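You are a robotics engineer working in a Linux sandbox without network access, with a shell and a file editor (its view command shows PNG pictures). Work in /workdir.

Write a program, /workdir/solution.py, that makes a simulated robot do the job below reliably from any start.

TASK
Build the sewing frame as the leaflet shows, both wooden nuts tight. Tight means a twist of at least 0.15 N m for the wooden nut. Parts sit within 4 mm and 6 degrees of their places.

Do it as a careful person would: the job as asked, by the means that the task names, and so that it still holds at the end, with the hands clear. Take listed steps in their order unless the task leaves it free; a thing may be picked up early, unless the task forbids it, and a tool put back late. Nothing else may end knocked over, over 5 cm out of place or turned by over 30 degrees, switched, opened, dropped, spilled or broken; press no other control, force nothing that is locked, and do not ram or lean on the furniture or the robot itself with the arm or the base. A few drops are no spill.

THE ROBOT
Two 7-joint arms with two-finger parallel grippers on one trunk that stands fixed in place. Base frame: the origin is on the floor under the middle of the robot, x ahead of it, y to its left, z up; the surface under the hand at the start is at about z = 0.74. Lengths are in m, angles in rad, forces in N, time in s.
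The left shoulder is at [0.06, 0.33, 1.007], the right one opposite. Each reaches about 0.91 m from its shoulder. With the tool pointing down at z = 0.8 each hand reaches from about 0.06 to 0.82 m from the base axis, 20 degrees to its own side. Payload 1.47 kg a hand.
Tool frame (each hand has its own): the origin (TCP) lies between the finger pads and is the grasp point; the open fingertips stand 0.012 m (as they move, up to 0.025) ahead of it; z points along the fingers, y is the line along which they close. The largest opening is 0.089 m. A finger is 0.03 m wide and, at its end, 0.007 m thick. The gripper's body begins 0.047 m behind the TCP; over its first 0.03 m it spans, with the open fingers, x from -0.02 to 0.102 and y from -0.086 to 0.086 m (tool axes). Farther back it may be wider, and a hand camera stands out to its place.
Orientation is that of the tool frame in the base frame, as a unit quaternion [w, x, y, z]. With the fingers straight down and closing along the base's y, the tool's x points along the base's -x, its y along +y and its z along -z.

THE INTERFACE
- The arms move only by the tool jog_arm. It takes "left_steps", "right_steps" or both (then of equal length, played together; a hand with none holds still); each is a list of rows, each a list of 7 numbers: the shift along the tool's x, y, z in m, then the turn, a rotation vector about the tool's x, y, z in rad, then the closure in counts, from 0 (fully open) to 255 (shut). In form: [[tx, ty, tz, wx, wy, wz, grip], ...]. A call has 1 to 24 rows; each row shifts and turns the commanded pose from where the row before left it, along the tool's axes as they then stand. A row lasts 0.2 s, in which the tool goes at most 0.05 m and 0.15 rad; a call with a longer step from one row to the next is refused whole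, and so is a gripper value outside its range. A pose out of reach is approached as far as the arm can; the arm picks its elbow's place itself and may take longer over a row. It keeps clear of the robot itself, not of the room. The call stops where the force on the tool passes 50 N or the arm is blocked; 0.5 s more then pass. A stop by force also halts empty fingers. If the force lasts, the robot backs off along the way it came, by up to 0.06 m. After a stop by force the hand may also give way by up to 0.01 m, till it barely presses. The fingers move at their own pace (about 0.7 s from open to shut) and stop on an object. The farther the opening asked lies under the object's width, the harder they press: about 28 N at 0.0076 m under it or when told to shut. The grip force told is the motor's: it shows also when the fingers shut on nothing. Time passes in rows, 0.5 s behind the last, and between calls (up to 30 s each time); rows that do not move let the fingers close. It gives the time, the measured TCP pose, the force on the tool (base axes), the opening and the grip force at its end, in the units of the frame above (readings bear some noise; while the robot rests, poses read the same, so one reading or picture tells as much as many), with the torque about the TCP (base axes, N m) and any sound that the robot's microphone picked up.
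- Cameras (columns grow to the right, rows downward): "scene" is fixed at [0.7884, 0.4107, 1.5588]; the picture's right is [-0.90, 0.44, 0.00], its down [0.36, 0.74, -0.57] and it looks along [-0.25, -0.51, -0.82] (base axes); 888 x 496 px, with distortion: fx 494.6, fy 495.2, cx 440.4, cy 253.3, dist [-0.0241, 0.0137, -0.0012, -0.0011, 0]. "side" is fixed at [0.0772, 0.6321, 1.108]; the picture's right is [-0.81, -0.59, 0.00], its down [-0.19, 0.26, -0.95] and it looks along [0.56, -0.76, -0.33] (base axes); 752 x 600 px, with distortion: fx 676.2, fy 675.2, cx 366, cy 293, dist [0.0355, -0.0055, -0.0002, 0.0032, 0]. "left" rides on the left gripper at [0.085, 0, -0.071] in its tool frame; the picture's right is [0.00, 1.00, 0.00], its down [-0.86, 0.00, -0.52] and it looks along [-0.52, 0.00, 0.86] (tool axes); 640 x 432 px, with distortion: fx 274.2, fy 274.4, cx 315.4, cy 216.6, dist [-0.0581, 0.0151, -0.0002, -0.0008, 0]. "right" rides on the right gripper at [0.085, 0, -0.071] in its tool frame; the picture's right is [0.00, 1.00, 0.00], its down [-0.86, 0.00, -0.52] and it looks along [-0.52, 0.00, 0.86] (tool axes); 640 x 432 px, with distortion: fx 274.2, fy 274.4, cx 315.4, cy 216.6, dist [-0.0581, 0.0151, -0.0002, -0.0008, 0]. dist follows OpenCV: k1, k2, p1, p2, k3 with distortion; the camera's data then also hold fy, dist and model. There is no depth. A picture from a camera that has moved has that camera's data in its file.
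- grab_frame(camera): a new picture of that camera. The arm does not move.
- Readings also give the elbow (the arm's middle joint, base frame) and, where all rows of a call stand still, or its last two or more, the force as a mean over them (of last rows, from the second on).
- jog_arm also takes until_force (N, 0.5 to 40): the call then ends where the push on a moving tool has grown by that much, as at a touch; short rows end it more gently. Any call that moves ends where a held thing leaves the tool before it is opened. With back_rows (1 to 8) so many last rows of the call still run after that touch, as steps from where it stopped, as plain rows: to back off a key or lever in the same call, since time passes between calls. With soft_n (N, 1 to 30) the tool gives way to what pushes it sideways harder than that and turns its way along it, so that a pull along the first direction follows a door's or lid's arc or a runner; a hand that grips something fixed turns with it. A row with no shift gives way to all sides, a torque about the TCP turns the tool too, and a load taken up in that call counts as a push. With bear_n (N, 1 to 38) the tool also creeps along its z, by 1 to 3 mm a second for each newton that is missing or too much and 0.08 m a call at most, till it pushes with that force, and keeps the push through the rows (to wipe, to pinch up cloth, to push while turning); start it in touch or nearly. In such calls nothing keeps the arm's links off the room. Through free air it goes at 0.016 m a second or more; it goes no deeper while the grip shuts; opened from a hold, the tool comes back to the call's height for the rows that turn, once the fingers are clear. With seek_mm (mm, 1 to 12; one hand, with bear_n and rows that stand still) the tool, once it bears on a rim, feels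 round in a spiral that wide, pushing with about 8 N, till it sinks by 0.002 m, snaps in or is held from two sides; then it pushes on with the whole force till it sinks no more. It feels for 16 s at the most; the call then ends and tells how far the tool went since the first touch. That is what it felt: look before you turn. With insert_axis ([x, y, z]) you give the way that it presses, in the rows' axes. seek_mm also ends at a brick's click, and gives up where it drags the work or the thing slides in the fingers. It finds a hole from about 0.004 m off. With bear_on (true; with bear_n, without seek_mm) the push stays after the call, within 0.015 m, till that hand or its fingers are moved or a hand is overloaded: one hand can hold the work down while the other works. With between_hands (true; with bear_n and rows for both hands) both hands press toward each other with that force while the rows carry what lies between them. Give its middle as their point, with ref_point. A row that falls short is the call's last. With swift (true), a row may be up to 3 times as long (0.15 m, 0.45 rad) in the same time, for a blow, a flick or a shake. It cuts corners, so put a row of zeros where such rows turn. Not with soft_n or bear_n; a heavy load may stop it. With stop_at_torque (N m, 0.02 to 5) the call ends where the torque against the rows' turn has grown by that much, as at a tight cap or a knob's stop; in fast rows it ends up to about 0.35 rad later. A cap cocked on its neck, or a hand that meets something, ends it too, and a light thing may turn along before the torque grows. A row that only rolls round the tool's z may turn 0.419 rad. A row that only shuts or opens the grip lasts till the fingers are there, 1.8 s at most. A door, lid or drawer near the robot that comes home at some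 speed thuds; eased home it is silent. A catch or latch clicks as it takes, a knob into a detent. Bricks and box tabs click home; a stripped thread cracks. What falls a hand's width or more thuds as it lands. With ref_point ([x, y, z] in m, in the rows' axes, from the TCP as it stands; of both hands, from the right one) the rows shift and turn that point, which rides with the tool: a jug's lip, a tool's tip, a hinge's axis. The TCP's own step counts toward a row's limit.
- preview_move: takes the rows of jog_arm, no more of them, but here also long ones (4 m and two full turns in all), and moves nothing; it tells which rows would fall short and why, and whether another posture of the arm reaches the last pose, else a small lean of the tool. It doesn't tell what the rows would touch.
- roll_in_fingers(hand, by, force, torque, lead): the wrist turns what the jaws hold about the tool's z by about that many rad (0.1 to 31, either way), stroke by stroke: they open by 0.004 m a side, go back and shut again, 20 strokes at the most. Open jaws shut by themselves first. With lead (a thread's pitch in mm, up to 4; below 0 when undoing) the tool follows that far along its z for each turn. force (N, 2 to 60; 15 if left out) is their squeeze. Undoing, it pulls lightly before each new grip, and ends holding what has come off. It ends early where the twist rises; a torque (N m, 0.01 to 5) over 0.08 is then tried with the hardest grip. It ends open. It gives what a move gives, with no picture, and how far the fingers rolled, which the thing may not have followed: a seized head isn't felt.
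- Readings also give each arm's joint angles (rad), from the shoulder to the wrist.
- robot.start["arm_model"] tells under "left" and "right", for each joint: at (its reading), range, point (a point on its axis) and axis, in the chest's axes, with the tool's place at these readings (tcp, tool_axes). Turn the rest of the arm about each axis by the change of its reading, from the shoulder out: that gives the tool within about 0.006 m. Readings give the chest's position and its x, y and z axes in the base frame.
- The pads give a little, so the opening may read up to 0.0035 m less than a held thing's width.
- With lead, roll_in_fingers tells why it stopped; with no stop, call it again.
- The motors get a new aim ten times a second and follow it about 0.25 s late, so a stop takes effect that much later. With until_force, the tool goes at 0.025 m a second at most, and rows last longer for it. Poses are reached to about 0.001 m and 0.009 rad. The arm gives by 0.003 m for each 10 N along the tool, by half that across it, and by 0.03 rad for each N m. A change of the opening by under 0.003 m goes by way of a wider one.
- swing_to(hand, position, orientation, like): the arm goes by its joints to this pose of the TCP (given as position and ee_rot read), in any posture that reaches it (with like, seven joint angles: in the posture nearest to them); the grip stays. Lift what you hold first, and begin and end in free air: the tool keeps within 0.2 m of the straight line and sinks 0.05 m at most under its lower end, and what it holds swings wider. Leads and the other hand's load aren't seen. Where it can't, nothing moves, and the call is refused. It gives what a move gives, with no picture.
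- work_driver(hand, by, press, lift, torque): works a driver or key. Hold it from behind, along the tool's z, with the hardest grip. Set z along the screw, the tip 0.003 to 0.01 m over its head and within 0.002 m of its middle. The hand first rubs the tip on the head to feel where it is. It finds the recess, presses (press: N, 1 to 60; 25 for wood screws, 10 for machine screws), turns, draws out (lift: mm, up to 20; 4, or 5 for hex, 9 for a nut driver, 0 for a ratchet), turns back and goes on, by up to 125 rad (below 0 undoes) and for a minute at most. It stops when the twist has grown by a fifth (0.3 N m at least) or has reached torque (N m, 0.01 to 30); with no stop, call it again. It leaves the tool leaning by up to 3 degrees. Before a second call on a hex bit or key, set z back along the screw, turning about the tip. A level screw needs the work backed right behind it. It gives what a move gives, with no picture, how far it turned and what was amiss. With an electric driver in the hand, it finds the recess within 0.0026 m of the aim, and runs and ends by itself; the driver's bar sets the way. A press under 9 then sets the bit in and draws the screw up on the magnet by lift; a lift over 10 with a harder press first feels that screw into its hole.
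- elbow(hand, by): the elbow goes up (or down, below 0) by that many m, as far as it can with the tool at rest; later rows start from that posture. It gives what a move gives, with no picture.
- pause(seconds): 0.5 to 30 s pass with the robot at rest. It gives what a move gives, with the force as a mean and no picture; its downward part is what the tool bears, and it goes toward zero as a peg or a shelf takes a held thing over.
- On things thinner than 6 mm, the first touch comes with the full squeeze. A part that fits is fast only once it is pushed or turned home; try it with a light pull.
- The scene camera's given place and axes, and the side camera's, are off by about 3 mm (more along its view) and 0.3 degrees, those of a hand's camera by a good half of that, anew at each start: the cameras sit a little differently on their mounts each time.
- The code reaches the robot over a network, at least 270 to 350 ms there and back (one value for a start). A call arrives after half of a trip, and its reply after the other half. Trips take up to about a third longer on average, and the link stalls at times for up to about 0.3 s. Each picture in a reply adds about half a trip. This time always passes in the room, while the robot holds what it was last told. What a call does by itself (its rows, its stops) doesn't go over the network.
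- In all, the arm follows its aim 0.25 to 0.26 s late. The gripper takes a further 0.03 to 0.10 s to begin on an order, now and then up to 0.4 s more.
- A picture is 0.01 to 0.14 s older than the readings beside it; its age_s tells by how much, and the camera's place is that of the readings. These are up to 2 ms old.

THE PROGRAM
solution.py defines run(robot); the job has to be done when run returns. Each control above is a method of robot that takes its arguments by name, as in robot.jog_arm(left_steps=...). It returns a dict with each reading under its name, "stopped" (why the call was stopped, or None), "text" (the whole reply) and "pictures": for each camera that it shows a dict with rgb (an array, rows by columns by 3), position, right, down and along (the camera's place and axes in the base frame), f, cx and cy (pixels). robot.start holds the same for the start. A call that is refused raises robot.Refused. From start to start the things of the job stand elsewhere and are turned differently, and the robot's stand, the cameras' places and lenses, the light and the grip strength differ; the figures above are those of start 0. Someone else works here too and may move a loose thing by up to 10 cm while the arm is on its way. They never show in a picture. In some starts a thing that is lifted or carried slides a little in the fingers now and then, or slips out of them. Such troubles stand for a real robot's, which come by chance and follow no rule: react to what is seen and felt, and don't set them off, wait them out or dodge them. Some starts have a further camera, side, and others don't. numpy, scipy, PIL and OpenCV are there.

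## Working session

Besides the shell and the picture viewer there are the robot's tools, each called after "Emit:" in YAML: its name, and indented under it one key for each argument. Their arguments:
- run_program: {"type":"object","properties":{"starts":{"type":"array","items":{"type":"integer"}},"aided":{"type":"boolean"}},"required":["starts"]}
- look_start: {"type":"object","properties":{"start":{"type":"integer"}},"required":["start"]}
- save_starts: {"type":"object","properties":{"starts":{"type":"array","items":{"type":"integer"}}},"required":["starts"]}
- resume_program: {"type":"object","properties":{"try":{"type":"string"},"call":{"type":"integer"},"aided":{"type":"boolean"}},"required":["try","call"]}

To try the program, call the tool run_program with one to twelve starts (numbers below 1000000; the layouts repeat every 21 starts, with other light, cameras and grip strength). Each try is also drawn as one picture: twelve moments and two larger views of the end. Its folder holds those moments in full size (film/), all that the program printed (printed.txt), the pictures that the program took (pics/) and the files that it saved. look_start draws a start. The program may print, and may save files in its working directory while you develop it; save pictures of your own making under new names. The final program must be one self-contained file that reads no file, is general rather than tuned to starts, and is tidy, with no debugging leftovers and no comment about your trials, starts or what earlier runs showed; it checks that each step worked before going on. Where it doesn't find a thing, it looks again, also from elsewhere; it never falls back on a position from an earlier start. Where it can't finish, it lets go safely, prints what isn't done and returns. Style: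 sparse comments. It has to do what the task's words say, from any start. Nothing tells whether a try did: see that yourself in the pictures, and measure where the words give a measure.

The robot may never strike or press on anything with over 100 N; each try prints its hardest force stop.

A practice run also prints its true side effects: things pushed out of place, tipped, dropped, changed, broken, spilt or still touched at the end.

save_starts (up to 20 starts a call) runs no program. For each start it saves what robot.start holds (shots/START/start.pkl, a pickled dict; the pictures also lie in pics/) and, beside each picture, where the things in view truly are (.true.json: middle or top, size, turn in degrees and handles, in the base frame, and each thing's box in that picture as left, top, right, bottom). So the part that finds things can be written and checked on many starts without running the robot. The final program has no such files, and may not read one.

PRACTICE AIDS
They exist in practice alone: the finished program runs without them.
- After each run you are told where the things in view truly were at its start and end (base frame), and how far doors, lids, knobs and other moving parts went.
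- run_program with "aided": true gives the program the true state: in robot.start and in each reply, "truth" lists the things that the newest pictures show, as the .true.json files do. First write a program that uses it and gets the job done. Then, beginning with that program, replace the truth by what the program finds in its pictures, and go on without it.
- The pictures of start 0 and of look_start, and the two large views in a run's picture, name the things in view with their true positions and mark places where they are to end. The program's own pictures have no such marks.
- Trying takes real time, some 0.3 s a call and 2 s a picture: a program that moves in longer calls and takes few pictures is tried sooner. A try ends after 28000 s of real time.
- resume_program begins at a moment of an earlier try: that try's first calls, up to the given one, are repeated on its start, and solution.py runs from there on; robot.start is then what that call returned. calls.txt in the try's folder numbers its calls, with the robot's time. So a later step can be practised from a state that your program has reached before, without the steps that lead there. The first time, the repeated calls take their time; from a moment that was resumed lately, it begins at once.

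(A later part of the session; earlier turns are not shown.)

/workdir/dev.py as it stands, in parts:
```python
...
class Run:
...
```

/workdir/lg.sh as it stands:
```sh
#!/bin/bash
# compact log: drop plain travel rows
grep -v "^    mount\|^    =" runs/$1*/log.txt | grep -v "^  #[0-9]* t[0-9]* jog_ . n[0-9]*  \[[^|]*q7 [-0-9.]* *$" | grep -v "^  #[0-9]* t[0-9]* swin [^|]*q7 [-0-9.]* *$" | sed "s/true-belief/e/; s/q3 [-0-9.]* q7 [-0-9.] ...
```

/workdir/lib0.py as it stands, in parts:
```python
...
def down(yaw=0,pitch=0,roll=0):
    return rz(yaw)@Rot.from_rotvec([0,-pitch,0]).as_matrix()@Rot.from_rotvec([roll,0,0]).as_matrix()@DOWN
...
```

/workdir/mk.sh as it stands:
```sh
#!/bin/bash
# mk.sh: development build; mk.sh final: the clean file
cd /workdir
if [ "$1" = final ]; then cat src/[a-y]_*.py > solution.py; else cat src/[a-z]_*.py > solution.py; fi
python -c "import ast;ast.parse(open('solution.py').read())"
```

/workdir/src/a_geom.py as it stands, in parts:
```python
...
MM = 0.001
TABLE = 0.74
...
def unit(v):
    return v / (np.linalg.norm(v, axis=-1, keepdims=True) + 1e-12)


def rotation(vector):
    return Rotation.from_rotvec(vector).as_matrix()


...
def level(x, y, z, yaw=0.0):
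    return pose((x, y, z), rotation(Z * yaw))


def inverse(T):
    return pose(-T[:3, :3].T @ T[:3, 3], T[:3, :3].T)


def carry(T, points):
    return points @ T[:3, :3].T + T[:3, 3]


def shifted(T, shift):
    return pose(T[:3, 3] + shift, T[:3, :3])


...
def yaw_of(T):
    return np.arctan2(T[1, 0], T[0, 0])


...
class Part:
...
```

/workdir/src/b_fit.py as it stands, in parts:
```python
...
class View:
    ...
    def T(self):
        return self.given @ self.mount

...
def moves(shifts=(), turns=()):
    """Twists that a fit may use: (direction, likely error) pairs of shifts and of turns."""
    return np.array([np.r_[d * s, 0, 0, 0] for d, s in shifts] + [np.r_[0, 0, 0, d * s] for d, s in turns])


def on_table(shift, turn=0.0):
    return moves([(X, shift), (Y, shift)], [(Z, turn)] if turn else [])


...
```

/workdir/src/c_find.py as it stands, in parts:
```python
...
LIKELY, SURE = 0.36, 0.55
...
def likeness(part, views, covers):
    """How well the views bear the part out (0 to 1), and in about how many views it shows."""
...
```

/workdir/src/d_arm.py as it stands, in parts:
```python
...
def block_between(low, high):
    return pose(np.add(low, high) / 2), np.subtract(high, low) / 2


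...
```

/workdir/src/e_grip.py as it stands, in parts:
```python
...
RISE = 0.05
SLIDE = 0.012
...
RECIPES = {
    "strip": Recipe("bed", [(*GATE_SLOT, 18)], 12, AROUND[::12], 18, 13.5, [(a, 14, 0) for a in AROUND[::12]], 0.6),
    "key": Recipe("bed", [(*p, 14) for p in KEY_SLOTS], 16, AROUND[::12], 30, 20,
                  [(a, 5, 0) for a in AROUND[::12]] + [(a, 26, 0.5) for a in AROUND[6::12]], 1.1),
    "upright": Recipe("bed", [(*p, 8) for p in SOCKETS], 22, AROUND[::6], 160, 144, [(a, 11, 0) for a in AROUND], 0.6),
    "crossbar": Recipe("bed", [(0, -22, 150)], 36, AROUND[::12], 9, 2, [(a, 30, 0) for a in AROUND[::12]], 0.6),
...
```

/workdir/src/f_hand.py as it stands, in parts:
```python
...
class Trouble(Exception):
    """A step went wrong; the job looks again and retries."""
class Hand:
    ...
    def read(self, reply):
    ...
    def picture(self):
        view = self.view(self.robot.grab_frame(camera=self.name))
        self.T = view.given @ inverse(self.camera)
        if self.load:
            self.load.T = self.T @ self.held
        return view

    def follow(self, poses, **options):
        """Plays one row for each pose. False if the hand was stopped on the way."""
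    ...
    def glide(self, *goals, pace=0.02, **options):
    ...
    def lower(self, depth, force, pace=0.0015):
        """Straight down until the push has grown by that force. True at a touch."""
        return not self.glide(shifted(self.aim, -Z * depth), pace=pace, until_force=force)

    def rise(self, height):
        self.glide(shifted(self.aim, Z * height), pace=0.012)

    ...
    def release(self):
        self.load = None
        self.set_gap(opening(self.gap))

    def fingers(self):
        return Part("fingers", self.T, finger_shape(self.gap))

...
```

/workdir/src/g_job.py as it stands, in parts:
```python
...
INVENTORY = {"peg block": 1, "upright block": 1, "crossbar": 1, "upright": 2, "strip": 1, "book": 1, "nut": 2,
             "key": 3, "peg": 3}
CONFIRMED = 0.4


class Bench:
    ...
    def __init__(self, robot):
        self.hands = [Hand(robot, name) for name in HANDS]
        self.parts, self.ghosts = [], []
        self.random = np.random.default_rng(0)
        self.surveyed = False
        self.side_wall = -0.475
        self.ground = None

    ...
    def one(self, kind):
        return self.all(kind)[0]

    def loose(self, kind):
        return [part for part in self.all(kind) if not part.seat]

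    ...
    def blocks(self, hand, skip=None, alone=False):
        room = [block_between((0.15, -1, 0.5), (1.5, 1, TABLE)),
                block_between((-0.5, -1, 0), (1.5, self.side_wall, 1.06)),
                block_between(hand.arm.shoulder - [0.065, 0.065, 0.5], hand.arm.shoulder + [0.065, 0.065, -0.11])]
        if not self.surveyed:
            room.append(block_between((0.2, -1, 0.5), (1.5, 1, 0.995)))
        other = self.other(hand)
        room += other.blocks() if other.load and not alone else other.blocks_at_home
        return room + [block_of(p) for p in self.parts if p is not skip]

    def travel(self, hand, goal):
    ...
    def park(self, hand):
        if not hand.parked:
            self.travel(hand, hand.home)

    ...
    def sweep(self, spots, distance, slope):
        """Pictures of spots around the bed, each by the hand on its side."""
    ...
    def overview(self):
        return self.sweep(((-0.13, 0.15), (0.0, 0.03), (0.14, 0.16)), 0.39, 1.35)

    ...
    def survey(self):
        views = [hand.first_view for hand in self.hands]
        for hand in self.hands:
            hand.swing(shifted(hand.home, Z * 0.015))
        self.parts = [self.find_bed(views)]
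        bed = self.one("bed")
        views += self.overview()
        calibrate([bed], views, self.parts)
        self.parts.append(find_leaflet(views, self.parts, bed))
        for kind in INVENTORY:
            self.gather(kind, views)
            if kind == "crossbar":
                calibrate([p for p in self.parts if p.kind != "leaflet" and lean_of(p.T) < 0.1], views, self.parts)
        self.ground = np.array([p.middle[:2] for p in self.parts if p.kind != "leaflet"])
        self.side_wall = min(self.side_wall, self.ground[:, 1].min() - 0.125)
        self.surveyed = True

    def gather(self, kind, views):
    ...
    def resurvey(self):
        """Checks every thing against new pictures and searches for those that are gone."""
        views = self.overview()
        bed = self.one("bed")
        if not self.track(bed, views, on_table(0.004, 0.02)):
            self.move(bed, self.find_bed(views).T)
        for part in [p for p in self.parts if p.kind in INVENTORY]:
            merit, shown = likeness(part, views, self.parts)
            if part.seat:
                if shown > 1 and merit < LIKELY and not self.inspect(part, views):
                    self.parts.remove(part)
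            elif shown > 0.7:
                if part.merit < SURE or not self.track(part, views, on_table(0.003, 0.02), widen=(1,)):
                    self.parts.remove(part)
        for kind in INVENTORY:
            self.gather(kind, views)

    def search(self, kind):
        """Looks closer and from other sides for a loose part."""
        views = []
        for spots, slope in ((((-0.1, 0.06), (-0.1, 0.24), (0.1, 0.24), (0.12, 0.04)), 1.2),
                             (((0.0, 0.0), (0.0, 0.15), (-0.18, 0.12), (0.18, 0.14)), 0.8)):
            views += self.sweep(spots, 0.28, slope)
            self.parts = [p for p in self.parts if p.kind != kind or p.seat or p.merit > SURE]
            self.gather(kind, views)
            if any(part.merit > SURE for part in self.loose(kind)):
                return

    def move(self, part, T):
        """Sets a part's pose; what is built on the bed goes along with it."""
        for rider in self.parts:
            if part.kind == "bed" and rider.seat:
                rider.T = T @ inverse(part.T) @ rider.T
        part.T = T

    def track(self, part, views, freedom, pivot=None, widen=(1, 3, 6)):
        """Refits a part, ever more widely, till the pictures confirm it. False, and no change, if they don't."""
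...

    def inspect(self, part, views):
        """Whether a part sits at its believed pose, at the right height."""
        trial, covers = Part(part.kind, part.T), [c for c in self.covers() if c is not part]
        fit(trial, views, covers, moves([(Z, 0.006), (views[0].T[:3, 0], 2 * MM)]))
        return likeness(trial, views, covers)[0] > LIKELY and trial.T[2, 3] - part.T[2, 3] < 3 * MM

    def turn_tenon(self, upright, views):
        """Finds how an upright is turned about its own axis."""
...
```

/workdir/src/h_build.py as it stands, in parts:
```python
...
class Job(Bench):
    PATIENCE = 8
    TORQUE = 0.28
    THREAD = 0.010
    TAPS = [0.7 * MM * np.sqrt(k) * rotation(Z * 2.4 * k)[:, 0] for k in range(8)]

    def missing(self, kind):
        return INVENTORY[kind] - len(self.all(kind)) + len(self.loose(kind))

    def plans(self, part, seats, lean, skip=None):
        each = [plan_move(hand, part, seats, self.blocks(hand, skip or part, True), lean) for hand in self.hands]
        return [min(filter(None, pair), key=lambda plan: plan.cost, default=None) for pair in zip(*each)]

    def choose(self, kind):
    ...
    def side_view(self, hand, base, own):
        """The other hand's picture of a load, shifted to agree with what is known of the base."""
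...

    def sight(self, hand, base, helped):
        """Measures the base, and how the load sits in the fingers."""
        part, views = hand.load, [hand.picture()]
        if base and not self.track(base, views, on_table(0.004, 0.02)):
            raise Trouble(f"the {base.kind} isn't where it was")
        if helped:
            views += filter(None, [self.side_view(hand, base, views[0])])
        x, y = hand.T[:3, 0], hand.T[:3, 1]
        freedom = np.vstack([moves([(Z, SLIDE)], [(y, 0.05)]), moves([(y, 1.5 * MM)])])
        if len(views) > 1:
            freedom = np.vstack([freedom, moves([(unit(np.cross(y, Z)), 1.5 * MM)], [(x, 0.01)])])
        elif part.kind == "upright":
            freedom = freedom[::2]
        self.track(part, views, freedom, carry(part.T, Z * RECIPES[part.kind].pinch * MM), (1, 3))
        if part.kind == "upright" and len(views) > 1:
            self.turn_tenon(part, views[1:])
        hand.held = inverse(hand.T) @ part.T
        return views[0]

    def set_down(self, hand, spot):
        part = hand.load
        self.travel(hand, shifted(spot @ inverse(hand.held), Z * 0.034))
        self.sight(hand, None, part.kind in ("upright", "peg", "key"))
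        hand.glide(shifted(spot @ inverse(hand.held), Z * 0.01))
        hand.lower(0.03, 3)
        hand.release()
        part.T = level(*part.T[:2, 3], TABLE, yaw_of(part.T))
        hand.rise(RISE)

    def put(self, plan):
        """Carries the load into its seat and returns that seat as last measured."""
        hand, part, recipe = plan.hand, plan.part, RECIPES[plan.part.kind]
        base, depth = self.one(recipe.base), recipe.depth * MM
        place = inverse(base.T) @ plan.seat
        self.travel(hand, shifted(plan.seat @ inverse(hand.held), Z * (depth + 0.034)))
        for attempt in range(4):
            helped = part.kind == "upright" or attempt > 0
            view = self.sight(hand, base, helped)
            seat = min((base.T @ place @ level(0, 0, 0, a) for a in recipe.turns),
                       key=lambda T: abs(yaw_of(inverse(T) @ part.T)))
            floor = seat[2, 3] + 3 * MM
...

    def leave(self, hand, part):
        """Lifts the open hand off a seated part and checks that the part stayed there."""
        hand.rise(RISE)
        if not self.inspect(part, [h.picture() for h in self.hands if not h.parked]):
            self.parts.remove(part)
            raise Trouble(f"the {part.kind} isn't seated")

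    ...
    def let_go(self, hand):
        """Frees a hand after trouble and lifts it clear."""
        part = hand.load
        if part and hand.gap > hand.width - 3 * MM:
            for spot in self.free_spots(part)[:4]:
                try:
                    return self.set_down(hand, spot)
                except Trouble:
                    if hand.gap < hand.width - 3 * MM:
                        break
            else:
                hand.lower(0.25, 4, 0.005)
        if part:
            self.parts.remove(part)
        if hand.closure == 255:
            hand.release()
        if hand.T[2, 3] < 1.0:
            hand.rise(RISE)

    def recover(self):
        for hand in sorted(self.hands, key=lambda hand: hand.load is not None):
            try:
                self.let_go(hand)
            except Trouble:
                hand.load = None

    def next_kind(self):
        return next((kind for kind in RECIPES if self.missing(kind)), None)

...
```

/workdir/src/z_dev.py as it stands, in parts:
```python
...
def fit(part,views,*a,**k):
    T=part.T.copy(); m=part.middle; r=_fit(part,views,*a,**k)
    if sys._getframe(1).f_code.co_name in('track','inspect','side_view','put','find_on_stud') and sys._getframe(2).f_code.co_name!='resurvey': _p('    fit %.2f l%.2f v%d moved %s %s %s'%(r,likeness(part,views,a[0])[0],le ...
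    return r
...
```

```bash
cd /workdir; export OMP_NUM_THREADS=1 OPENBLAS_NUM_THREADS=1; cat > t14.py <<'E'
from dev import *
r=Run('017_start16'); out=[]
for e in r.ev:
    if e['tag'].startswith('pic'):
        H=e['hands'][e['tag'][4:]]
        if H['load'] is not None: out.append((e['parts'][H['load']][0][0],int(H['T'][2,3]*1000),((H['T'][:3,3]-H['aim'][:3,3])*1000).round(1)))
k=[o for o in out if o[0]=='k'][14:27]; u=[o for o in out if o[0]=='u'][14:29]
for o in k+u: print(*o,end='; ')
E
python t14.py; echo; ./lg.sh 017_start16 120 | grep -B12 "^XX key r2.5 off\[-0.3 -6" | grep " t[0-9]"; grep -B30 "^XX key r2.5 off\[-0.3 -6" runs/017_start16/log.txt | grep " t[0-9]" | cut -c1-330
```

```text
k 850 [-1.2  1.3  0.2]; k 800 [-1.2  0.9 -0.2]; k 851 [-1.3  0.6  0.4]; k 800 [-0.5  0.3 -0.1]; k 850 [-1.5 -0.2  0.4]; k 800 [-0.1 -0.3 -0.1]; k 849 [-0.8 -1.9 -1. ]; k 800 [-1.3  0.1 -0.2]; k 850 [-1.4 -1.   0. ]; k 800 [-1.3 -2.1  0.1]; k 849 [-1.3 -2.4 -0.4]; k 800 [-0.2  1.1 -0.1]; k 850 [-0.8  0.3 -0. ]; u 971 [ 0.1 -0.4 -0.3]; u 915 [ 0.1  0.4 -0. ]; u 971 [-0.5  1.3 -0.3]; u 916 [-0.4  0.4 -0. ]; u 972 [-2.2 -0.5  0.3]; u 915 [-1.2 -0.8 -0. ]; u 971 [-2.1  1.  -0.4]; u 916 [-0.5 -0.1  0.1]; u 973 [-1.4 -0.3  1.7]; u 916 [-0.3  0.2  0. ]; u 971 [-0.4 -0.4 -0. ]; u 937 [ 1.  -0.3 -0.3]; u 970 [-0.6 -0.2 -0.9]; u 937 [ 0.4  0.3 -0.2]; u 971 [ 0.1  0.5 -0.2]; 
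  #322 t628 r n23  5} [569.4 -65.1 816.2] F[-0.9, 0.2, 1.2] w25.9   10 : touch
  #324 t636 r n2 {'bear_n': 10, 'seek_mm': 3, 'insert_axis': [-0.07666963958886788, -0.028162028046356632, 0.99665875129
  #325 t637 r n5  5} [570.0 -60.5 800.5] F[-0.7, 0.2, 0.5] w25.9   4 : touch
  #310 t610 jog_ r n23 {'until_force': 5} [570.8 -59.7 800.8] F[0.9, 2.6, 0.4] M[0.15, -0.02, -0.01] w25.9 q3 0.07 q7 0.6 stopped in row 20 (right hand): the force on the tool changed by as much as was asked; the commanded pose now lies on the row's line, as far along as the tool got
  #312 t612 jog_ r n5  [570.7 -60.4 851.2] F[-0.3, 0.0, -0.6] M[-0.01, 0.0, 0.03] w25.9 q3 0.08 q7 0.6 
  #315 t615 jog_ r n2  [569.6 -60.0 826.2] F[0.2, 0.0, 0.6] M[0.0, 0.01, -0.02] w25.9 q3 0.08 q7 0.6 
  #316 t620 jog_ r n23 {'until_force': 5} [569.8 -60.4 800.6] F[-0.1, 0.7, -0.4] M[-0.01, -0.02, 0.0] w25.9 q3 0.07 q7 0.6 stopped in row 21 (right hand): the force on the tool changed by as much as was asked; the commanded pose now lies on the row's line, as far along as the tool got
  #318 t622 jog_ r n5  [569.9 -60.7 850.4] F[-0.3, 0.1, -0.2] M[-0.04, 0.02, 0.01] w25.9 q3 0.08 q7 0.6 
  #321 t625 jog_ r n2  [570.3 -64.3 826.8] F[0.6, 0.3, -0.2] M[0.0, -0.02, 0.01] w25.9 q3 0.07 q7 0.6 
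  #322 t628 jog_ r n23 {'until_force': 5} [569.4 -65.1 816.2] F[-0.9, 0.2, 1.2] M[0.0, 0.0, -0.04] w25.9 q3 0.07 q7 0.6 stopped in row 10 (right hand): the force on the tool changed by as much as was asked; the commanded pose now lies on the row's line, as far along as the tool got
  #323 t629 jog_ r n1  [570.4 -64.8 817.2] F[0.2, -0.1, -0.3] M[0.02, -0.02, 0.03] w25.9 q3 0.07 q7 0.6 
  #324 t636 jog_ r n2 {'bear_n': 10, 'seek_mm': 3, 'insert_axis': [-0.07666963958886788, -0.028162028046356632, 0.9966587512993749]} [569.6 -60.6 800.4] F[0.0, 0.2, 1.3] M[-0.01, -0.02, 0.02] w25.9 q3 0.07 q7 0.6 the right tool went since the first touch: [-0.0016, 0.0034, -0.0157] | stopped in row 2 (right hand): it sank and be
  #325 t637 jog_ r n5 {'until_force': 5} [570.0 -60.5 800.5] F[-0.7, 0.2, 0.5] M[0.0, 0.02, 0.01] w25.9 q3 0.07 q7 0.6 stopped in row 4 (right hand): the force on the tool changed by as much as was asked; the commanded pose now lies on the row's line, as far along as the tool got
```

```bash
cd /workdir; ./lg.sh 017_start7 140 | grep -B42 "TROUBLE leave the key" | grep -v "pic" | head -44
```

```text
< inspect key e [0.5 -0.3 0.0] yaw 0.3 tilt 0/0.0 True
> take key[461.4 -306.0 777.0] right cost 2.3 lean 0 w 5
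    fit 0.97 l0.99 v1 moved [0.9 0.3 0.0] [ 0.   0.  -0.4] key e [-1.4 -1.2 0.0] yaw -0.5 tilt 0/0.0
  #466 t898 r n12  5} [461.7 -306.2 803.5] F[-1.2, -0.6, 0.2] w19.3  
< take key e [-0.2 -1.3 -0.5] yaw 0.4 tilt 0/0.1 
> put key[461.2 -305.7 827.5] right cost 2.3 lean 0 w 5
    held key e [0.8 -1.9 0.3] yaw 0.2 tilt 0/0.2
    fit 0.95 l0.95 v1 moved [0.9 0.1 0.0] [ 0.   0.  -0.1] bed e [-0.5 -0.4 0.0] yaw 0.4 tilt 0/0.0
    fit 0.48 l0.88 v1 moved [1.4 -0.5 2.1] [-2.1  0.2  0. ] key e [-0.6 -1.4 -1.8] yaw 0.2 tilt 0/2.0
  #472 t912 r n24  5} [619.1 -12.6 800.3] F[1.6, 0.6, 1.1] w4.6   23 : touch
< insert key e [-1.7 -0.3 -2.8] yaw 0.3 tilt 2/0.2 True
    held key e [-1.2 -1.0 -2.6] yaw 0.2 tilt 2/0.1
    fit 0.66 l0.12 v1 moved [0.0 0.3 -0.9] [ 1.6 -0.1  0. ] key e [-1.2 -1.3 -1.7] yaw 0.2 tilt 2/1.5
    fit 0.01 l0.78 v1 moved [0.6 -1.5 28.4] [-6.5  0.5 -0. ] key e [-1.8 0.5 -31.0] yaw 0.3 tilt 2/6.6
< put key e [-1.2 -1.0 -2.6] yaw 0.2 tilt 2/0.1 
    fit 0.95 l0.98 v1 moved [-0.5 0.0 -0.2] [0. 0. 0.] key e [-0.2 -1.1 0.2] yaw 0.4 tilt 0/0.0
< inspect key e [-0.7 -1.0 0.0] yaw 0.4 tilt 0/0.0 True
> take key[505.4 -304.2 777.0] right cost 2.1 lean 0 w 5
    fit 0.99 l0.99 v1 moved [0.8 -1.0 0.0] [ 0.   0.  -0.2] key e [-1.2 -0.8 0.0] yaw -0.5 tilt 0/0.0
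  #481 t926 r n12  5} [506.7 -304.5 804.0] F[-1.5, -0.2, 0.1] w18.6  
< take key e [0.2 -1.1 0.6] yaw -0.3 tilt 0/0.1 
> put key[506.8 -305.9 826.4] right cost 2.1 lean 0 w 5
    held key e [0.3 -1.1 0.1] yaw 0.3 tilt 0/0.1
    fit 0.95 l0.95 v1 moved [0.1 -0.2 0.0] [ 0.  0. -0.] bed e [-0.6 -0.2 0.0] yaw 0.4 tilt 0/0.0
    fit 0.22 l0.82 v1 moved [1.4 -0.1 3.0] [ 0. -0.  0.] key e [-1.1 -1.0 -2.9] yaw 0.3 tilt 0/0.1
    fit 0.53 l0.82 v1 moved [2.0 6.2 -13.6] [14.5 -1.1  0. ] key e [-1.7 -7.4 13.7] yaw 0.3 tilt 0/14.6
  #487 t939 r n24  5} [615.7 -60.5 812.4] F[-0.5, 0.6, 0.4] w4.7   24 : touch
< insert key e [-1.7 -2.9 14.5] yaw 0.3 tilt 14/0.2 True
    held key e [-1.4 -3.8 14.7] yaw 0.3 tilt 14/0.4
    fit 0.01 l0.75 v1 moved [-0.3 0.0 -4.5] [ 0. -0. -0.] key e [-1.1 -3.8 19.2] yaw 0.3 tilt 14/0.4
    fit 0.65 l0.65 v1 moved [-0.2 0.7 -5.6] [ 3.  -0.2 -0. ] key e [-1.2 -4.5 20.2] yaw 0.4 tilt 14/3.4
< put key e [-1.2 -4.5 20.2] yaw 0.4 tilt 14/3.4 
    fit 0.58 l0.79 v1 moved [-0.5 0.0 3.6] [0. 0. 0.] key e [-1.1 -1.0 -0.6] yaw 0.4 tilt 57/0.0
< inspect key e [-1.6 -1.0 3.0] yaw 0.4 tilt 57/0.0 False
< TROUBLE leave the key isn't seated 
```

```bash
cd /workdir; ./lg.sh 016_start14 150 | grep -B8 -A22 "TROUBLE put the upright slipped\|TROUBLE take the upright slipped" | grep -v "pic" | head -24; grep -A20 "^< resurvey" runs/016_start14/log.txt | grep "= upright" | head -4;  ls runs/016_start14/film | tail -4; python - <<'E'
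import cv2
im=cv2.imread('/workdir/runs/016_start14/film.png'); print(im.shape)
cv2.imwrite('/workdir/v/a.png',im[600:1000])
E
```

```text
< study upright e [-0.6 -0.4 0.0] yaw 2.8 tilt 0/0.0 
> take upright[784.6 49.4 828.0] left cost 1.6 lean 30 w 11
    fit 0.70 l0.81 v1 moved [-0.3 -0.3 0.0] [0. 0. 0.] upright e [-0.3 -0.1 0.0] yaw 2.8 tilt 0/0.0
  #232 t478 l n12  5} [780.4 50.2 912.3] F[0.6, -0.3, -1.0] w24.9  
< take upright e [0.4 0.0 -0.1] yaw 2.9 tilt 0/0.0 
> put upright[784.6 49.0 879.1] left cost 1.6 lean 30 w 11
  #235 t483 l n11  [694.5 -54.4 1016.2] F[-0.6, -0.9, -0.5] w0.0   7 : the held thing left the tool; the commanded pose is now the measured one
< TROUBLE put the upright slipped out upright e [57.3 -14.3 -176.5] yaw -18.6 tilt 89/0.2
> let_go upright[697.7 -55.7 931.5] 
< let_go upright e [48.3 -12.3 -176.5] yaw -17.6 tilt 89/0.2 
> resurvey  
< resurvey  
> study upright[745.8 -68.4 755.3] 
< study upright e [-0.1 0.1 -0.5] yaw -1.6 tilt 89/89.0 
> relay upright[746.1 -68.1 755.5] 
< TROUBLE relay no hand can take the upright upright e [-0.1 0.1 -0.5] yaw -1.6 tilt 89/89.0
> resurvey  
    = upright block [694.8 184.7 755.0] 0.69  
    = upright [784.2 48.8 828.0] 0.81   true-belief [-0.2 0.2 0.0] yaw 11.9 tilt 0/0.0
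    = upright [795.5 120.1 828.0] 0.74   true-belief [0.5 -0.1 0.0] yaw 24.6 tilt 0/0.0
    = upright block [694.8 184.7 755.0] 0.69  
08_629s.png
09_823s.png
10_915s.png
11_971s.png
(1000, 1280, 3)
```

View /workdir/v/a.png

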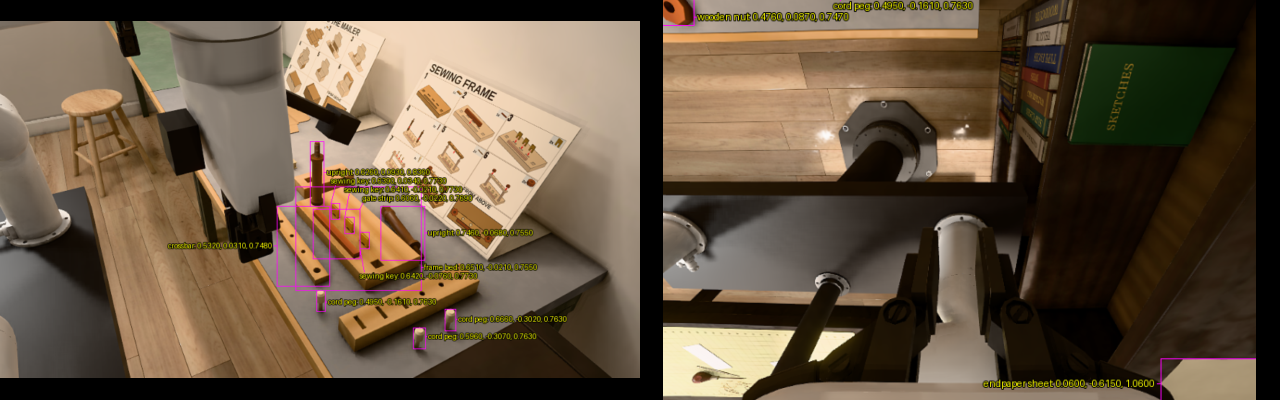

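```bash
cd /workdir
python - <<'E'
p='src/f_hand.py'; s=open(p).read()
s=s.replace('''    def rise(self''','''    def press(self):
        """Bears down gently and gives way to the sides, so that a chamfer can guide the load."""
        self.follow([self.aim] * 8, bear_n=8, soft_n=1, insert_axis=(-self.aim[2, :3]).tolist())
        self.aim = self.T

    def rise(self''')
open(p,'w').write(s)

p='src/g_job.py'; s=open(p).read()
s=s.replace('''        self.surveyed = False
        self.side_wall''','''        self.surveyed = False
        self.keep_above = 0.995
        self.side_wall''')
s=s.replace('''block_between((0.15, -1, 0.5), (1.5, 1, TABLE)),''','''block_between((0.2, -1, 0.5), (1.5, 1, self.keep_above)),''')
s=s.replace('''        if not self.surveyed:
            room.append(block_between((0.2, -1, 0.5), (1.5, 1, 0.995)))
''','')
s=s.replace('''        self.surveyed = True
''','''        self.surveyed, self.keep_above = True, TABLE
''')
s=s.replace('''        views = self.overview()
        bed = self.one("bed")
        if not''','''        self.keep_above = TALLEST
        views = self.overview()
        bed = self.one("bed")
        if not''')
s=s.replace('''        for kind in INVENTORY:
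            self.gather(kind, views)

    def search''','''        for kind in INVENTORY:
            self.gather(kind, views)
        self.keep_above = TABLE

    def search''')
a=s.index('    def search'); b=s.index('    def move(')
s=s[:a]+'''    def search(self, kind):
        """Looks closer and from other sides for a loose part."""
        views, self.keep_above = [], TALLEST
        for spots, distance, slope in ((((-0.1, 0.06), (-0.1, 0.24), (0.1, 0.24), (0.12, 0.04)), 0.31, 1.3),
                                       (((0.0, 0.0), (0.0, 0.15), (-0.18, 0.12), (0.18, 0.14)), 0.38, 0.9)):
            views += self.sweep(spots, distance, slope)
            self.parts = [p for p in self.parts if p.kind != kind or p.seat or p.merit > SURE]
            self.gather(kind, views)
            if any(part.merit > SURE for part in self.loose(kind)):
                break
        self.keep_above = TABLE

'''+s[b:]
s=s.replace('CONFIRMED = 0.4\n','CONFIRMED = 0.4\nTALLEST = 0.93\n')
s=s.replace('''    def inspect(self''','''    def refit(self, part, views, freedoms, pivot):
        """Fits a part with each of the freedoms; a later one has to be clearly better to be taken."""
        covers, best = [c for c in self.covers() if c is not part], (LIKELY - 0.06, part.T)
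        for freedom in freedoms:
            trial = Part(part.kind, part.T)
            fit(trial, views, covers, freedom, pivot)
            merit = likeness(trial, views, covers)[0]
            if merit > best[0] + 0.06:
                best = merit, trial.T
        part.T = best[1]

    def inspect(self''')
open(p,'w').write(s)

p='src/h_build.py'; s=open(p).read()
s=s.replace('''    TAPS = [0.7 * MM * np.sqrt(k) * rotation(Z * 2.4 * k)[:, 0] for k in range(8)]
''','')
a=s.index('    def sight(self'); b=s.index('    def leave(')
s=s[:a]+'''    def sight(self, hand, base, helped):
        """Measures the base, and how the load sits in the fingers. One camera alone can't tell a slide."""
        part, views = hand.load, [hand.picture()]
        if base and not self.track(base, views, on_table(0.004, 0.02), widen=(1, 3)):
            raise Trouble(f"the {base.kind} isn't where it was")
        if helped:
            views += filter(None, [self.side_view(hand, base, views[0])])
        y = hand.T[:3, 1]
        x = unit(np.cross(y, Z))
        freedoms = [moves([(y, 2 * MM)])]
        if len(views) > 1:
            rest = moves([(y, 1.5 * MM), (x, 1.5 * MM)], [(x, 0.015)])
            freedoms = [np.vstack([moves([(Z, slide)], [(y, turn)]), rest])
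                        for slide, turn in ((0.003, 0.03), (SLIDE, 0.06), (0.02, 0.2))]
        self.refit(part, views, freedoms, carry(part.T, Z * RECIPES[part.kind].pinch * MM))
        if part.kind == "upright" and len(views) > 1:
            self.turn_tenon(part, views[1:])
        hand.held = inverse(hand.T) @ part.T
        return views[0]

    def set_down(self, hand, spot):
        part = hand.load
        self.travel(hand, shifted(spot @ inverse(hand.held), Z * 0.034))
        self.sight(hand, None, True)
        hand.glide(shifted(spot @ inverse(hand.held), Z * 0.02))
        hand.lower(0.04, 3)
        hand.release()
        part.T = level(*part.T[:2, 3], TABLE, yaw_of(part.T))
        hand.rise(RISE)

    def put(self, plan):
        """Carries the load into its seat and returns that seat as last measured."""
        hand, part, recipe = plan.hand, plan.part, RECIPES[plan.part.kind]
        base, depth = self.one(recipe.base), recipe.depth * MM
        place = inverse(base.T) @ plan.seat
        self.travel(hand, shifted(plan.seat @ inverse(hand.held), Z * (depth + 0.034)))
        for attempt in range(5):
            view = self.sight(hand, base, part.kind == "upright" or attempt > 0)
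            seat = min((base.T @ place @ level(0, 0, 0, a) for a in recipe.turns),
                       key=lambda T: abs(yaw_of(inverse(T) @ part.T)))
            if part.kind == "nut":
                stud = Part("stud", seat)
                fit(stud, [view], self.covers(), on_table(MM))
                seat = stud.T
            if self.insert(hand, seat, 0.6 * MM * attempt):
                return seat
            self.sight(hand, None, True)
            if carry(part.T, part.shape.solids[-1 if part.kind == "key" else 0][0])[:, 2].max() < seat[2, 3] + depth - 4 * MM:
                return seat
            hand.rise(seat[2, 3] + depth + 0.034 - part.T[2, 3])
        raise Trouble(f"the {part.kind} won't go in")

    def insert(self, hand, seat, spread):
        """Lowers the load, in a few tries around the seat. True if it went all the way down."""
        part = hand.load
        rim = seat[2, 3] + RECIPES[part.kind].depth * MM
        floor = seat[2, 3] + self.THREAD * (part.kind == "nut")
        hand.glide(shifted(seat @ inverse(hand.held), Z * (rim - seat[2, 3] + 0.022)))
        if hand.lower(0.019, 5, 0.003):
            hand.rise(0.003)
        for k in range(3):
            miss = seat[:3, 3] + k * (spread + 0.3 * MM) * rotation(Z * self.random.uniform(0, 7))[:, 0] - part.T[:3, 3]
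            if np.linalg.norm(miss[:2]) > 0.8 * MM:
                hand.glide(shifted(hand.aim, 0.8 * miss * [1, 1, 0]))
            hand.lower(part.T[2, 3] - floor + 0.008, 5)
            if part.T[2, 3] > floor + 3 * MM:
                hand.press()
            if part.T[2, 3] < floor + 3 * MM:
                return True
            if part.T[2, 3] < rim - 4 * MM:
                break
            hand.rise(0.003)
        return False

'''+s[b:]
a=s.index('    def recover('); b=s.index('    def next_kind')
s=s[:a]+'''    def recover(self):
        for hand in sorted(self.hands, key=lambda hand: hand.load is not None):
            try:
                self.let_go(hand)
                self.park(hand)
            except Trouble:
                hand.load = None

'''+s[b:]
s=s.replace('''        if hand.T[2, 3] < 1.0:
            hand.rise(RISE)
''','''        if hand.T[2, 3] < 0.98:
            hand.rise(RISE)
''')
open(p,'w').write(s)
p='src/z_dev.py'; s=open(p).read()
s=s.replace("in('track','inspect',","in('track','refit','inspect',")
open(p,'w').write(s)
E
./mk.sh
```

```text
(no output)
```

Emit:
run_program:
  starts: [7,16,2,5]
  aided: true

```text
start 7: the program ran to its end; ended at 918 s after 282 calls; force stops 0; side effects: none; picture: runs/018_start7/film.png
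truly, at the start (base frame, m): frame bed middle [0.635, -0.078, 0.755], turned -91.0 degrees; upright middle [0.744, 0.066, 0.828], turned -136.0 degrees; upright middle [0.684, 0.219, 0.828], turned -142.0 degrees; crossbar middle [0.495, -0.124, 0.748], turned -90.0 degrees; gate strip middle [0.421, 0.005, 0.751], turned -99.0 degrees; sewing key middle [0.461, -0.307, 0.777], turned -89.0 degrees; cord peg middle [0.539, -0.044, 0.763], turned 96.0 degrees; sewing key middle [0.505, -0.306, 0.777], turned -89.0 degrees; cord peg middle [0.729, -0.197, 0.763], turned -112.0 degrees; sewing key middle [0.549, -0.305, 0.777], turned -89.0 degrees; cord peg middle [0.491, -0.364, 0.763], turned 163.0 degrees; wooden nut middle [0.437, 0.146, 0.747], turned -97.0 degrees; wooden nut middle [0.512, 0.059, 0.747], turned -83.0 degrees; peg block middle [0.571, -0.305, 0.757], turned -89.0 degrees; upright block middle [0.645, 0.135, 0.755], turned -90.0 degrees; miniature book middle [0.585, 0.265, 0.749], turned -87.0 degrees
truly, at the end (base frame, m): frame bed middle [0.635, -0.078, 0.755], turned -91.0 degrees; upright middle [0.61, -0.192, 0.836], turned 176.0 degrees; upright middle [0.615, 0.038, 0.836], turned 176.0 degrees; crossbar middle [0.612, -0.077, 0.898], turned -91.0 degrees; gate strip middle [0.589, -0.076, 0.769], turned -92.0 degrees; sewing key middle [0.626, -0.023, 0.773], turned -92.0 degrees; cord peg middle [0.613, -0.076, 0.903], turned 32.0 degrees; sewing key middle [0.625, -0.078, 0.773], turned -92.0 degrees; cord peg middle [0.614, -0.022, 0.903], turned -112.0 degrees; sewing key middle [0.623, -0.132, 0.773], turned -91.0 degrees; cord peg middle [0.612, -0.131, 0.903], turned 163.0 degrees; wooden nut middle [0.615, 0.038,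 0.913], turned -123.0 degrees; wooden nut middle [0.61, -0.192, 0.913], turned 150.0 degrees; brown mailer right front ear middle [0.456, 0.443, 0.741], turned to -0.0 degrees (shut 90.0, open 0.0); brown mailer right inner wall middle [0.535, 0.369, 0.741], turned to -0.0 degrees (shut 90.0, open 0.0); peg block middle [0.573, -0.305, 0.757], turned -89.0 degrees
truly, parts that move: brown mailer right front ear turns from 90 (shut) to 0 (open) degrees: -0 at the start, -0 to -0 on the way, -0 at the end; brown mailer right inner wall turns from 90 (shut) to 0 (open) degrees: -0 at the start, -0 to -0 on the way, -0 at the end; brown mailer right wall top turns from 90 (shut) to 0 (open) degrees: -0 at the start, -0 to -0 on the way, -0 at the end; cover of the sketches book turns from 0 (shut) to 178 (open) degrees: -0 at the start, -0 to -0 on the way, -0 at the end; cover of the day book book turns from 0 (shut) to 178 (open) degrees: -0 at the start, -0 to -0 on the way, -0 at the end
The sewing frame is built.
VERDICT ok worst 1.5 []

start 16: the program ran to its end; ended at 953 s after 302 calls; force stops 0; side effects: none; picture: runs/018_start16/film.png
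truly, at the start (base frame, m): frame bed middle [0.603, -0.005, 0.755], turned -89.0 degrees; upright middle [0.707, 0.266, 0.828], turned -140.0 degrees; upright middle [0.63, 0.249, 0.828], turned 94.0 degrees; crossbar middle [0.485, -0.04, 0.748], turned -93.0 degrees; gate strip middle [0.417, -0.073, 0.751], turned -88.0 degrees; sewing key middle [0.435, -0.236, 0.777], turned -91.0 degrees; cord peg middle [0.732, -0.061, 0.763], turned 21.0 degrees; sewing key middle [0.479, -0.236, 0.777], turned -91.0 degrees; cord peg middle [0.73, -0.157, 0.763], turned -128.0 degrees; sewing key middle [0.523, -0.237, 0.777], turned -91.0 degrees; cord peg middle [0.725, 0.046, 0.763], turned -175.0 degrees; wooden nut middle [0.433, 0.154, 0.747], turned -9.0 degrees; wooden nut middle [0.501, 0.184, 0.747], turned -137.0 degrees; peg block middle [0.545, -0.237, 0.757], turned -91.0 degrees; upright block middle [0.645, 0.185, 0.755], turned -90.0 degrees; miniature book middle [0.585, 0.315, 0.749], turned -87.0 degrees
truly, at the end (base frame, m): frame bed middle [0.603, -0.005, 0.755], turned -89.0 degrees; upright middle [0.583, -0.12, 0.836], turned 179.0 degrees; upright middle [0.579, 0.11, 0.836], turned 88.0 degrees; crossbar middle [0.58, -0.005, 0.898], turned -89.0 degrees; gate strip middle [0.558, -0.005, 0.769], turned -89.0 degrees; sewing key middle [0.592, 0.05, 0.773], turned -89.0 degrees; cord peg middle [0.58, -0.005, 0.903], turned 22.0 degrees; sewing key middle [0.592, -0.005, 0.773], turned -89.0 degrees; cord peg middle [0.58, 0.05, 0.903], turned -112.0 degrees; sewing key middle [0.594, -0.06, 0.773], turned -90.0 degrees; cord peg middle [0.582, -0.06, 0.903], turned 156.0 degrees; wooden nut middle [0.583, -0.12, 0.913], turned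 -30.0 degrees; wooden nut middle [0.579, 0.11, 0.913], turned -170.0 degrees; peg block middle [0.545, -0.238, 0.757], turned -91.0 degrees; brown mailer right front ear middle [0.456, 0.493, 0.741], turned to -0.0 degrees (shut 90.0, open 0.0); brown mailer right inner wall middle [0.535, 0.419, 0.741], turned to -0.0 degrees (shut 90.0, open 0.0)
truly, parts that move: brown mailer right front ear turns from 90 (shut) to 0 (open) degrees: -0 at the start, -0 to -0 on the way, -0 at the end; brown mailer right inner wall turns from 90 (shut) to 0 (open) degrees: -0 at the start, -0 to -0 on the way, -0 at the end; cover of the sketches book turns from 0 (shut) to 178 (open) degrees: -0 at the start, -0 to -0 on the way, -0 at the end; cover of the day book book turns from 0 (shut) to 178 (open) degrees: -0 at the start, -0 to -0 on the way, -0 at the end; brown mailer right lid wing turns from 90 (shut) to 0 (open) degrees: 0 at the start, 0 to 0 on the way, 0 at the end
Trouble: the nut isn't seated.
The sewing frame is built.
VERDICT ok worst 1.1 []

start 2: the program ran to its end; ended at 909 s after 304 calls; force stops 0; side effects: none; picture: runs/018_start2/film.png
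truly, at the start (base frame, m): frame bed middle [0.424, -0.024, 0.755], turned -88.0 degrees; upright middle [0.54, 0.049, 0.828], turned -9.0 degrees; upright middle [0.555, 0.301, 0.828], turned -103.0 degrees; crossbar middle [0.308, 0.004, 0.748], turned -89.0 degrees; gate strip middle [0.224, 0.072, 0.751], turned -80.0 degrees; sewing key middle [0.247, -0.267, 0.777], turned -86.0 degrees; cord peg middle [0.616, -0.316, 0.763], turned -75.0 degrees; sewing key middle [0.291, -0.264, 0.777], turned -86.0 degrees; cord peg middle [0.32, -0.164, 0.763], turned -98.0 degrees; sewing key middle [0.334, -0.261, 0.777], turned -86.0 degrees; cord peg middle [0.242, -0.145, 0.763], turned 143.0 degrees; wooden nut middle [0.286, 0.272, 0.747], turned 164.0 degrees; wooden nut middle [0.302, 0.183, 0.747], turned -75.0 degrees; upright block middle [0.445, 0.185, 0.755], turned -90.0 degrees; peg block middle [0.356, -0.26, 0.757], turned -86.0 degrees; frame leaflet middle [0.685, -0.018, 0.873], turned -90.0 degrees
truly, at the end (base frame, m): frame bed middle [0.424, -0.024, 0.755], turned -88.0 degrees; upright middle [0.406, -0.14, 0.836], turned 0.0 degrees; upright middle [0.398, 0.09, 0.836], turned -90.0 degrees; crossbar middle [0.402, -0.025, 0.898], turned -88.0 degrees; gate strip middle [0.379, -0.025, 0.769], turned -88.0 degrees; sewing key middle [0.414, -0.024, 0.773], turned -88.0 degrees; cord peg middle [0.402, -0.025, 0.903], turned -43.0 degrees; sewing key middle [0.412, 0.031, 0.773], turned -88.0 degrees; cord peg middle [0.399, 0.03, 0.903], turned -13.0 degrees; sewing key middle [0.416, -0.079, 0.773], turned -87.0 degrees; cord peg middle [0.404, -0.08, 0.903], turned 100.0 degrees; wooden nut middle [0.406, -0.14, 0.913], turned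 103.0 degrees; wooden nut middle [0.398, 0.09, 0.913], turned -121.0 degrees; peg block middle [0.356, -0.26, 0.757], turned -86.0 degrees; miniature book middle [0.385, 0.315, 0.749], turned -87.0 degrees; brown mailer right inner wall middle [0.335, 0.419, 0.741], turned to -0.0 degrees (shut 90.0, open 0.0)
truly, parts that move: brown mailer right inner wall turns from 90 (shut) to 0 (open) degrees: -0 at the start, -0 to -0 on the way, -0 at the end; cover of the sketches book turns from 0 (shut) to 178 (open) degrees: -0 at the start, -0 to -0 on the way, -0 at the end; cover of the day book book turns from 0 (shut) to 178 (open) degrees: -0 at the start, -0 to -0 on the way, -0 at the end; brown mailer right lid wing turns from 90 (shut) to 0 (open) degrees: 0 at the start, 0 to 0 on the way, 0 at the end; brown mailer right wall top turns from 90 (shut) to 0 (open) degrees: -0 at the start, -0 to -0 on the way, -0 at the end
The sewing frame is built.
VERDICT ok worst 1.0 []

start 5: the program ran to its end; ended at 1189 s after 422 calls; force stops 0; side effects: none; picture: runs/018_start5/film.png
truly, at the start (base frame, m): frame bed middle [0.651, -0.09, 0.755], turned -89.0 degrees; upright middle [0.727, 0.217, 0.828], turned -80.0 degrees; upright middle [0.496, 0.222, 0.828], turned -48.0 degrees; crossbar middle [0.548, -0.08, 0.748], turned -90.0 degrees; gate strip middle [0.474, -0.14, 0.751], turned -88.0 degrees; sewing key middle [0.494, -0.321, 0.777], turned -79.0 degrees; cord peg middle [0.789, -0.104, 0.763], turned -45.0 degrees; sewing key middle [0.537, -0.313, 0.777], turned -79.0 degrees; cord peg middle [0.589, -0.382, 0.763], turned 129.0 degrees; sewing key middle [0.581, -0.304, 0.777], turned -79.0 degrees; cord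 peg middle [0.806, -0.229, 0.763], turned 138.0 degrees; wooden nut middle [0.564, 0.13, 0.747], turned -30.0 degrees; wooden nut middle [0.486, 0.026, 0.747], turned -41.0 degrees; peg block middle [0.602, -0.3, 0.757], turned -79.0 degrees; miniature book middle [0.635, 0.265, 0.749], turned -87.0 degrees; upright block middle [0.695, 0.135, 0.755], turned -90.0 degrees
truly, at the end (base frame, m): frame bed middle [0.65, -0.09, 0.755], turned -89.0 degrees; upright middle [0.626, 0.025, 0.836], turned -91.0 degrees; upright middle [0.631, -0.205, 0.836], turned -89.0 degrees; crossbar middle [0.628, -0.09, 0.898], turned -89.0 degrees; gate strip middle [0.605, -0.091, 0.769], turned 91.0 degrees; sewing key middle [0.639, -0.035, 0.773], turned -88.0 degrees; cord peg middle [0.626, -0.035, 0.903], turned -14.0 degrees; sewing key middle [0.641, -0.09, 0.773], turned -89.0 degrees; cord peg middle [0.629, -0.145, 0.903], turned 130.0 degrees; sewing key middle [0.641, -0.145, 0.773], turned -87.0 degrees; cord peg middle [0.627, -0.09, 0.903], turned -176.0 degrees; wooden nut middle [0.626, 0.024, 0.913], turned -44.0 degrees; wooden nut middle [0.631, -0.205, 0.913], turned -74.0 degrees; brown mailer right front ear middle [0.506, 0.443, 0.741], turned to -0.0 degrees (shut 90.0, open 0.0); endpaper sheet middle [0.06, -0.665, 1.06]; peg block middle [0.602, -0.3, 0.757], turned -79.0 degrees
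truly, parts that move: brown mailer right front ear turns from 90 (shut) to 0 (open) degrees: -0 at the start, -0 to -0 on the way, -0 at the end; cover of the sketches book turns from 0 (shut) to 178 (open) degrees: -0 at the start, -0 to -0 on the way, -0 at the end; brown mailer right inner wall turns from 90 (shut) to 0 (open) degrees: -0 at the start, -0 to -0 on the way, -0 at the end; cover of the day book book turns from 0 (shut) to 178 (open) degrees: -0 at the start, -0 to -0 on the way, -0 at the end; brown mailer right wall top turns from 90 (shut) to 0 (open) degrees: -0 at the start, -0 to -0 on the way, -0 at the end
Trouble: something is in the way of the strip.
Trouble: the bed isn't where it was.
Trouble: a nut won't tighten.
The sewing frame is built.
VERDICT ok worst 1.1 []
```

```bash
cd /workdir; cp -r src src_018; grep -ih "sound\|crack\|thud\|click" runs/018_*/log.txt | sed 's/.*q7//' | cut -c1-120 | sort | uniq -c | head -5; ./lg.sh 018_start16 150 | grep -B14 "TROUBLE leave" | grep -v "pic[0-9]"; echo; ./lg.sh 018_start5 150 | grep -B7 "TROUBLE take\|TROUBLE put" | grep -v "pic[0-9]"; echo;  ./lg.sh 018_start5 170 | grep -B48 "TROUBLE screw" | grep "roll\|touch\|^<"
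```

```text
  #188 t650 roll l n0 {'by': 13, 'torque': 0.28, 'lead': 2.0} [578.7 109.7 939.1] F[-0.1, -0.2, 0.6] w59.8  fingers rolled: 13.003 | strokes: 6
    fit 0.91 l0.95 v1 moved [-1.1 -1.1 -3.0] [ -0.    0.  -15.4] nut e [0.0 0.6 -0.8] yaw -2.7 tilt 0/0.1
    fit 0.92 l0.94 v1 moved [-1.2 -0.9 -3.2] [ 0.  -0.  11.5] nut e [0.0 0.4 -0.6] yaw 0.4 tilt 0/0.1
    fit 0.92 l0.93 v1 moved [-1.1 -0.9 -3.1] [-0.   0.  -2.8] nut e [0.0 0.4 -0.7] yaw -0.3 tilt 0/0.1
  #191 t701 roll l n0 {'by': 13, 'torque': 0.28, 'lead': 2.0} [577.9 108.4 937.8] F[-0.3, -0.6, 1.2] w59.0  fingers rolled: 11.711 | strokes: 6 | stop
    fit 0.52 l0.57 v1 moved [0.3 0.1 -2.3] [ 0.  -0.   5.3] nut e [0.7 0.5 -1.5] yaw 11.1 tilt 0/0.1
    fit 0.97 l0.92 v1 moved [0.9 1.0 -3.3] [ 0.  -0.   1.2] nut e [0.1 -0.4 -0.5] yaw 0.1 tilt 0/0.1
    fit 0.98 l0.91 v1 moved [0.9 1.0 -3.3] [ -0.    0.  -12.6] nut e [0.1 -0.4 -0.5] yaw -1.1 tilt 0/0.1
< screw nut e [2.2 1.6 0.0] yaw 0.1 tilt 0/0.0 
    fit 0.76 l0.60 v1 moved [-0.0 0.0 4.1] [0. 0. 0.] nut e [2.2 1.6 -4.1] yaw 0.1 tilt 0/0.0
< inspect nut e [2.2 1.6 0.0] yaw 0.1 tilt 0/0.0 False
< TROUBLE leave the nut isn't seated 

< survey  
> take strip[473.3 -138.9 751.0] right cost 0.4 lean 0 w 14
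    fit 0.93 l0.99 v1 moved [0.9 -1.0 0.0] [ 0.   0.  -0.1] strip e [-0.2 -0.1 0.0] yaw -0.3 tilt 0/0.0
  #25 t73 r n12  5} [474.1 -139.9 779.2] F[0.6, -0.1, 0.9] w27.7   12 : touch
< TROUBLE take something is in the way of the strip strip e [34.8 -59.1 0.0] yaw -1.3 tilt 0/0.0
--
  #48 t126 r n12  5} [509.4 -197.4 781.5] F[-0.7, -0.6, 0.5] w27.7  
< take strip e [-0.5 0.4 -0.4] yaw -0.1 tilt 0/0.1 
> put strip[509.5 -201.4 799.4] right cost 3.5 lean -10 w 14
    held strip e [1.3 1.2 0.1] yaw 0.0 tilt 0/0.2
    fit 0.40 l0.94 v1 moved [0.8 -1.1 0.0] [ 0.   0.  -0.2] bed e [0.6 0.0 0.0] yaw -0.0 tilt 0/0.0
    fit 0.39 l0.94 v1 moved [0.8 -1.1 0.0] [ 0.   0.  -0.2] bed e [0.6 0.0 0.0] yaw -0.0 tilt 0/0.0
< TROUBLE put the bed isn't where it was strip e [1.3 1.2 0.1] yaw 0.0 tilt 0/0.2

  #258 t542 r n13  5} [629.9 -206.8 951.1] F[0.1, 0.4, 0.6] w39.8   7 : touch
  #261 t548 r n11  5} [629.7 -207.0 950.7] F[-1.0, -1.0, 0.6] w39.8   5 : touch
  #265 t554 r n11  5} [628.2 -207.8 950.4] F[0.1, 0.2, 0.8] w39.8   6 : touch
< insert nut e [-1.6 0.1 0.7] yaw 3.5 tilt 2/0.2 True
< put nut e [-1.6 0.1 0.7] yaw 3.5 tilt 2/0.2 
  #267 t600 roll r n0 {'by': 13, 'torque': 0.28, 'lead': 2.0} [627.4 -205.7 941.0] F[-0.2, -0.3, 0.3] w59.2  fingers rolled: 13.003 | strokes: 5
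  #270 t654 roll r n0 {'by': 13, 'torque': 0.28, 'lead': 2.0} [628.4 -207.2 943.8] F[-0.7, 0.2, 0.3] w57.2  fingers rolled: 13.003 | strokes: 5
  #273 t717 roll r n0 {'by': 13, 'torque': 0.28, 'lead': 2.0} [630.7 -205.9 948.4] F[0.5, -0.4, -0.4] w0.0  fingers rolled: 12.147 | strokes: 5 | stopped: the grip shut o
  #276 t721 roll r n0 {'by': 13, 'torque': 0.28, 'lead': 2.0} [628.7 -206.0 948.6] F[-0.3, 1.2, 2.6] w0.0  fingers rolled: 0.0 | strokes: 0 | stopped: the jaws are shut, 
  #279 t725 roll r n0 {'by': 13, 'torque': 0.28, 'lead': 2.0} [626.9 -205.9 948.8] F[-0.2, 0.0, 1.2] w0.0  fingers rolled: 0.0 | strokes: 0 | stopped: the jaws are shut, 
  #282 t729 roll r n0 {'by': 13, 'torque': 0.28, 'lead': 2.0} [624.9 -206.0 948.5] F[0.3, 0.0, 1.9] w0.0  fingers rolled: 0.0 | strokes: 0 | stopped: the jaws are shut, a
< TROUBLE screw a nut won't tighten nut e [6.9 -0.6 -0.8] yaw 5.4 tilt 1/0.2
```

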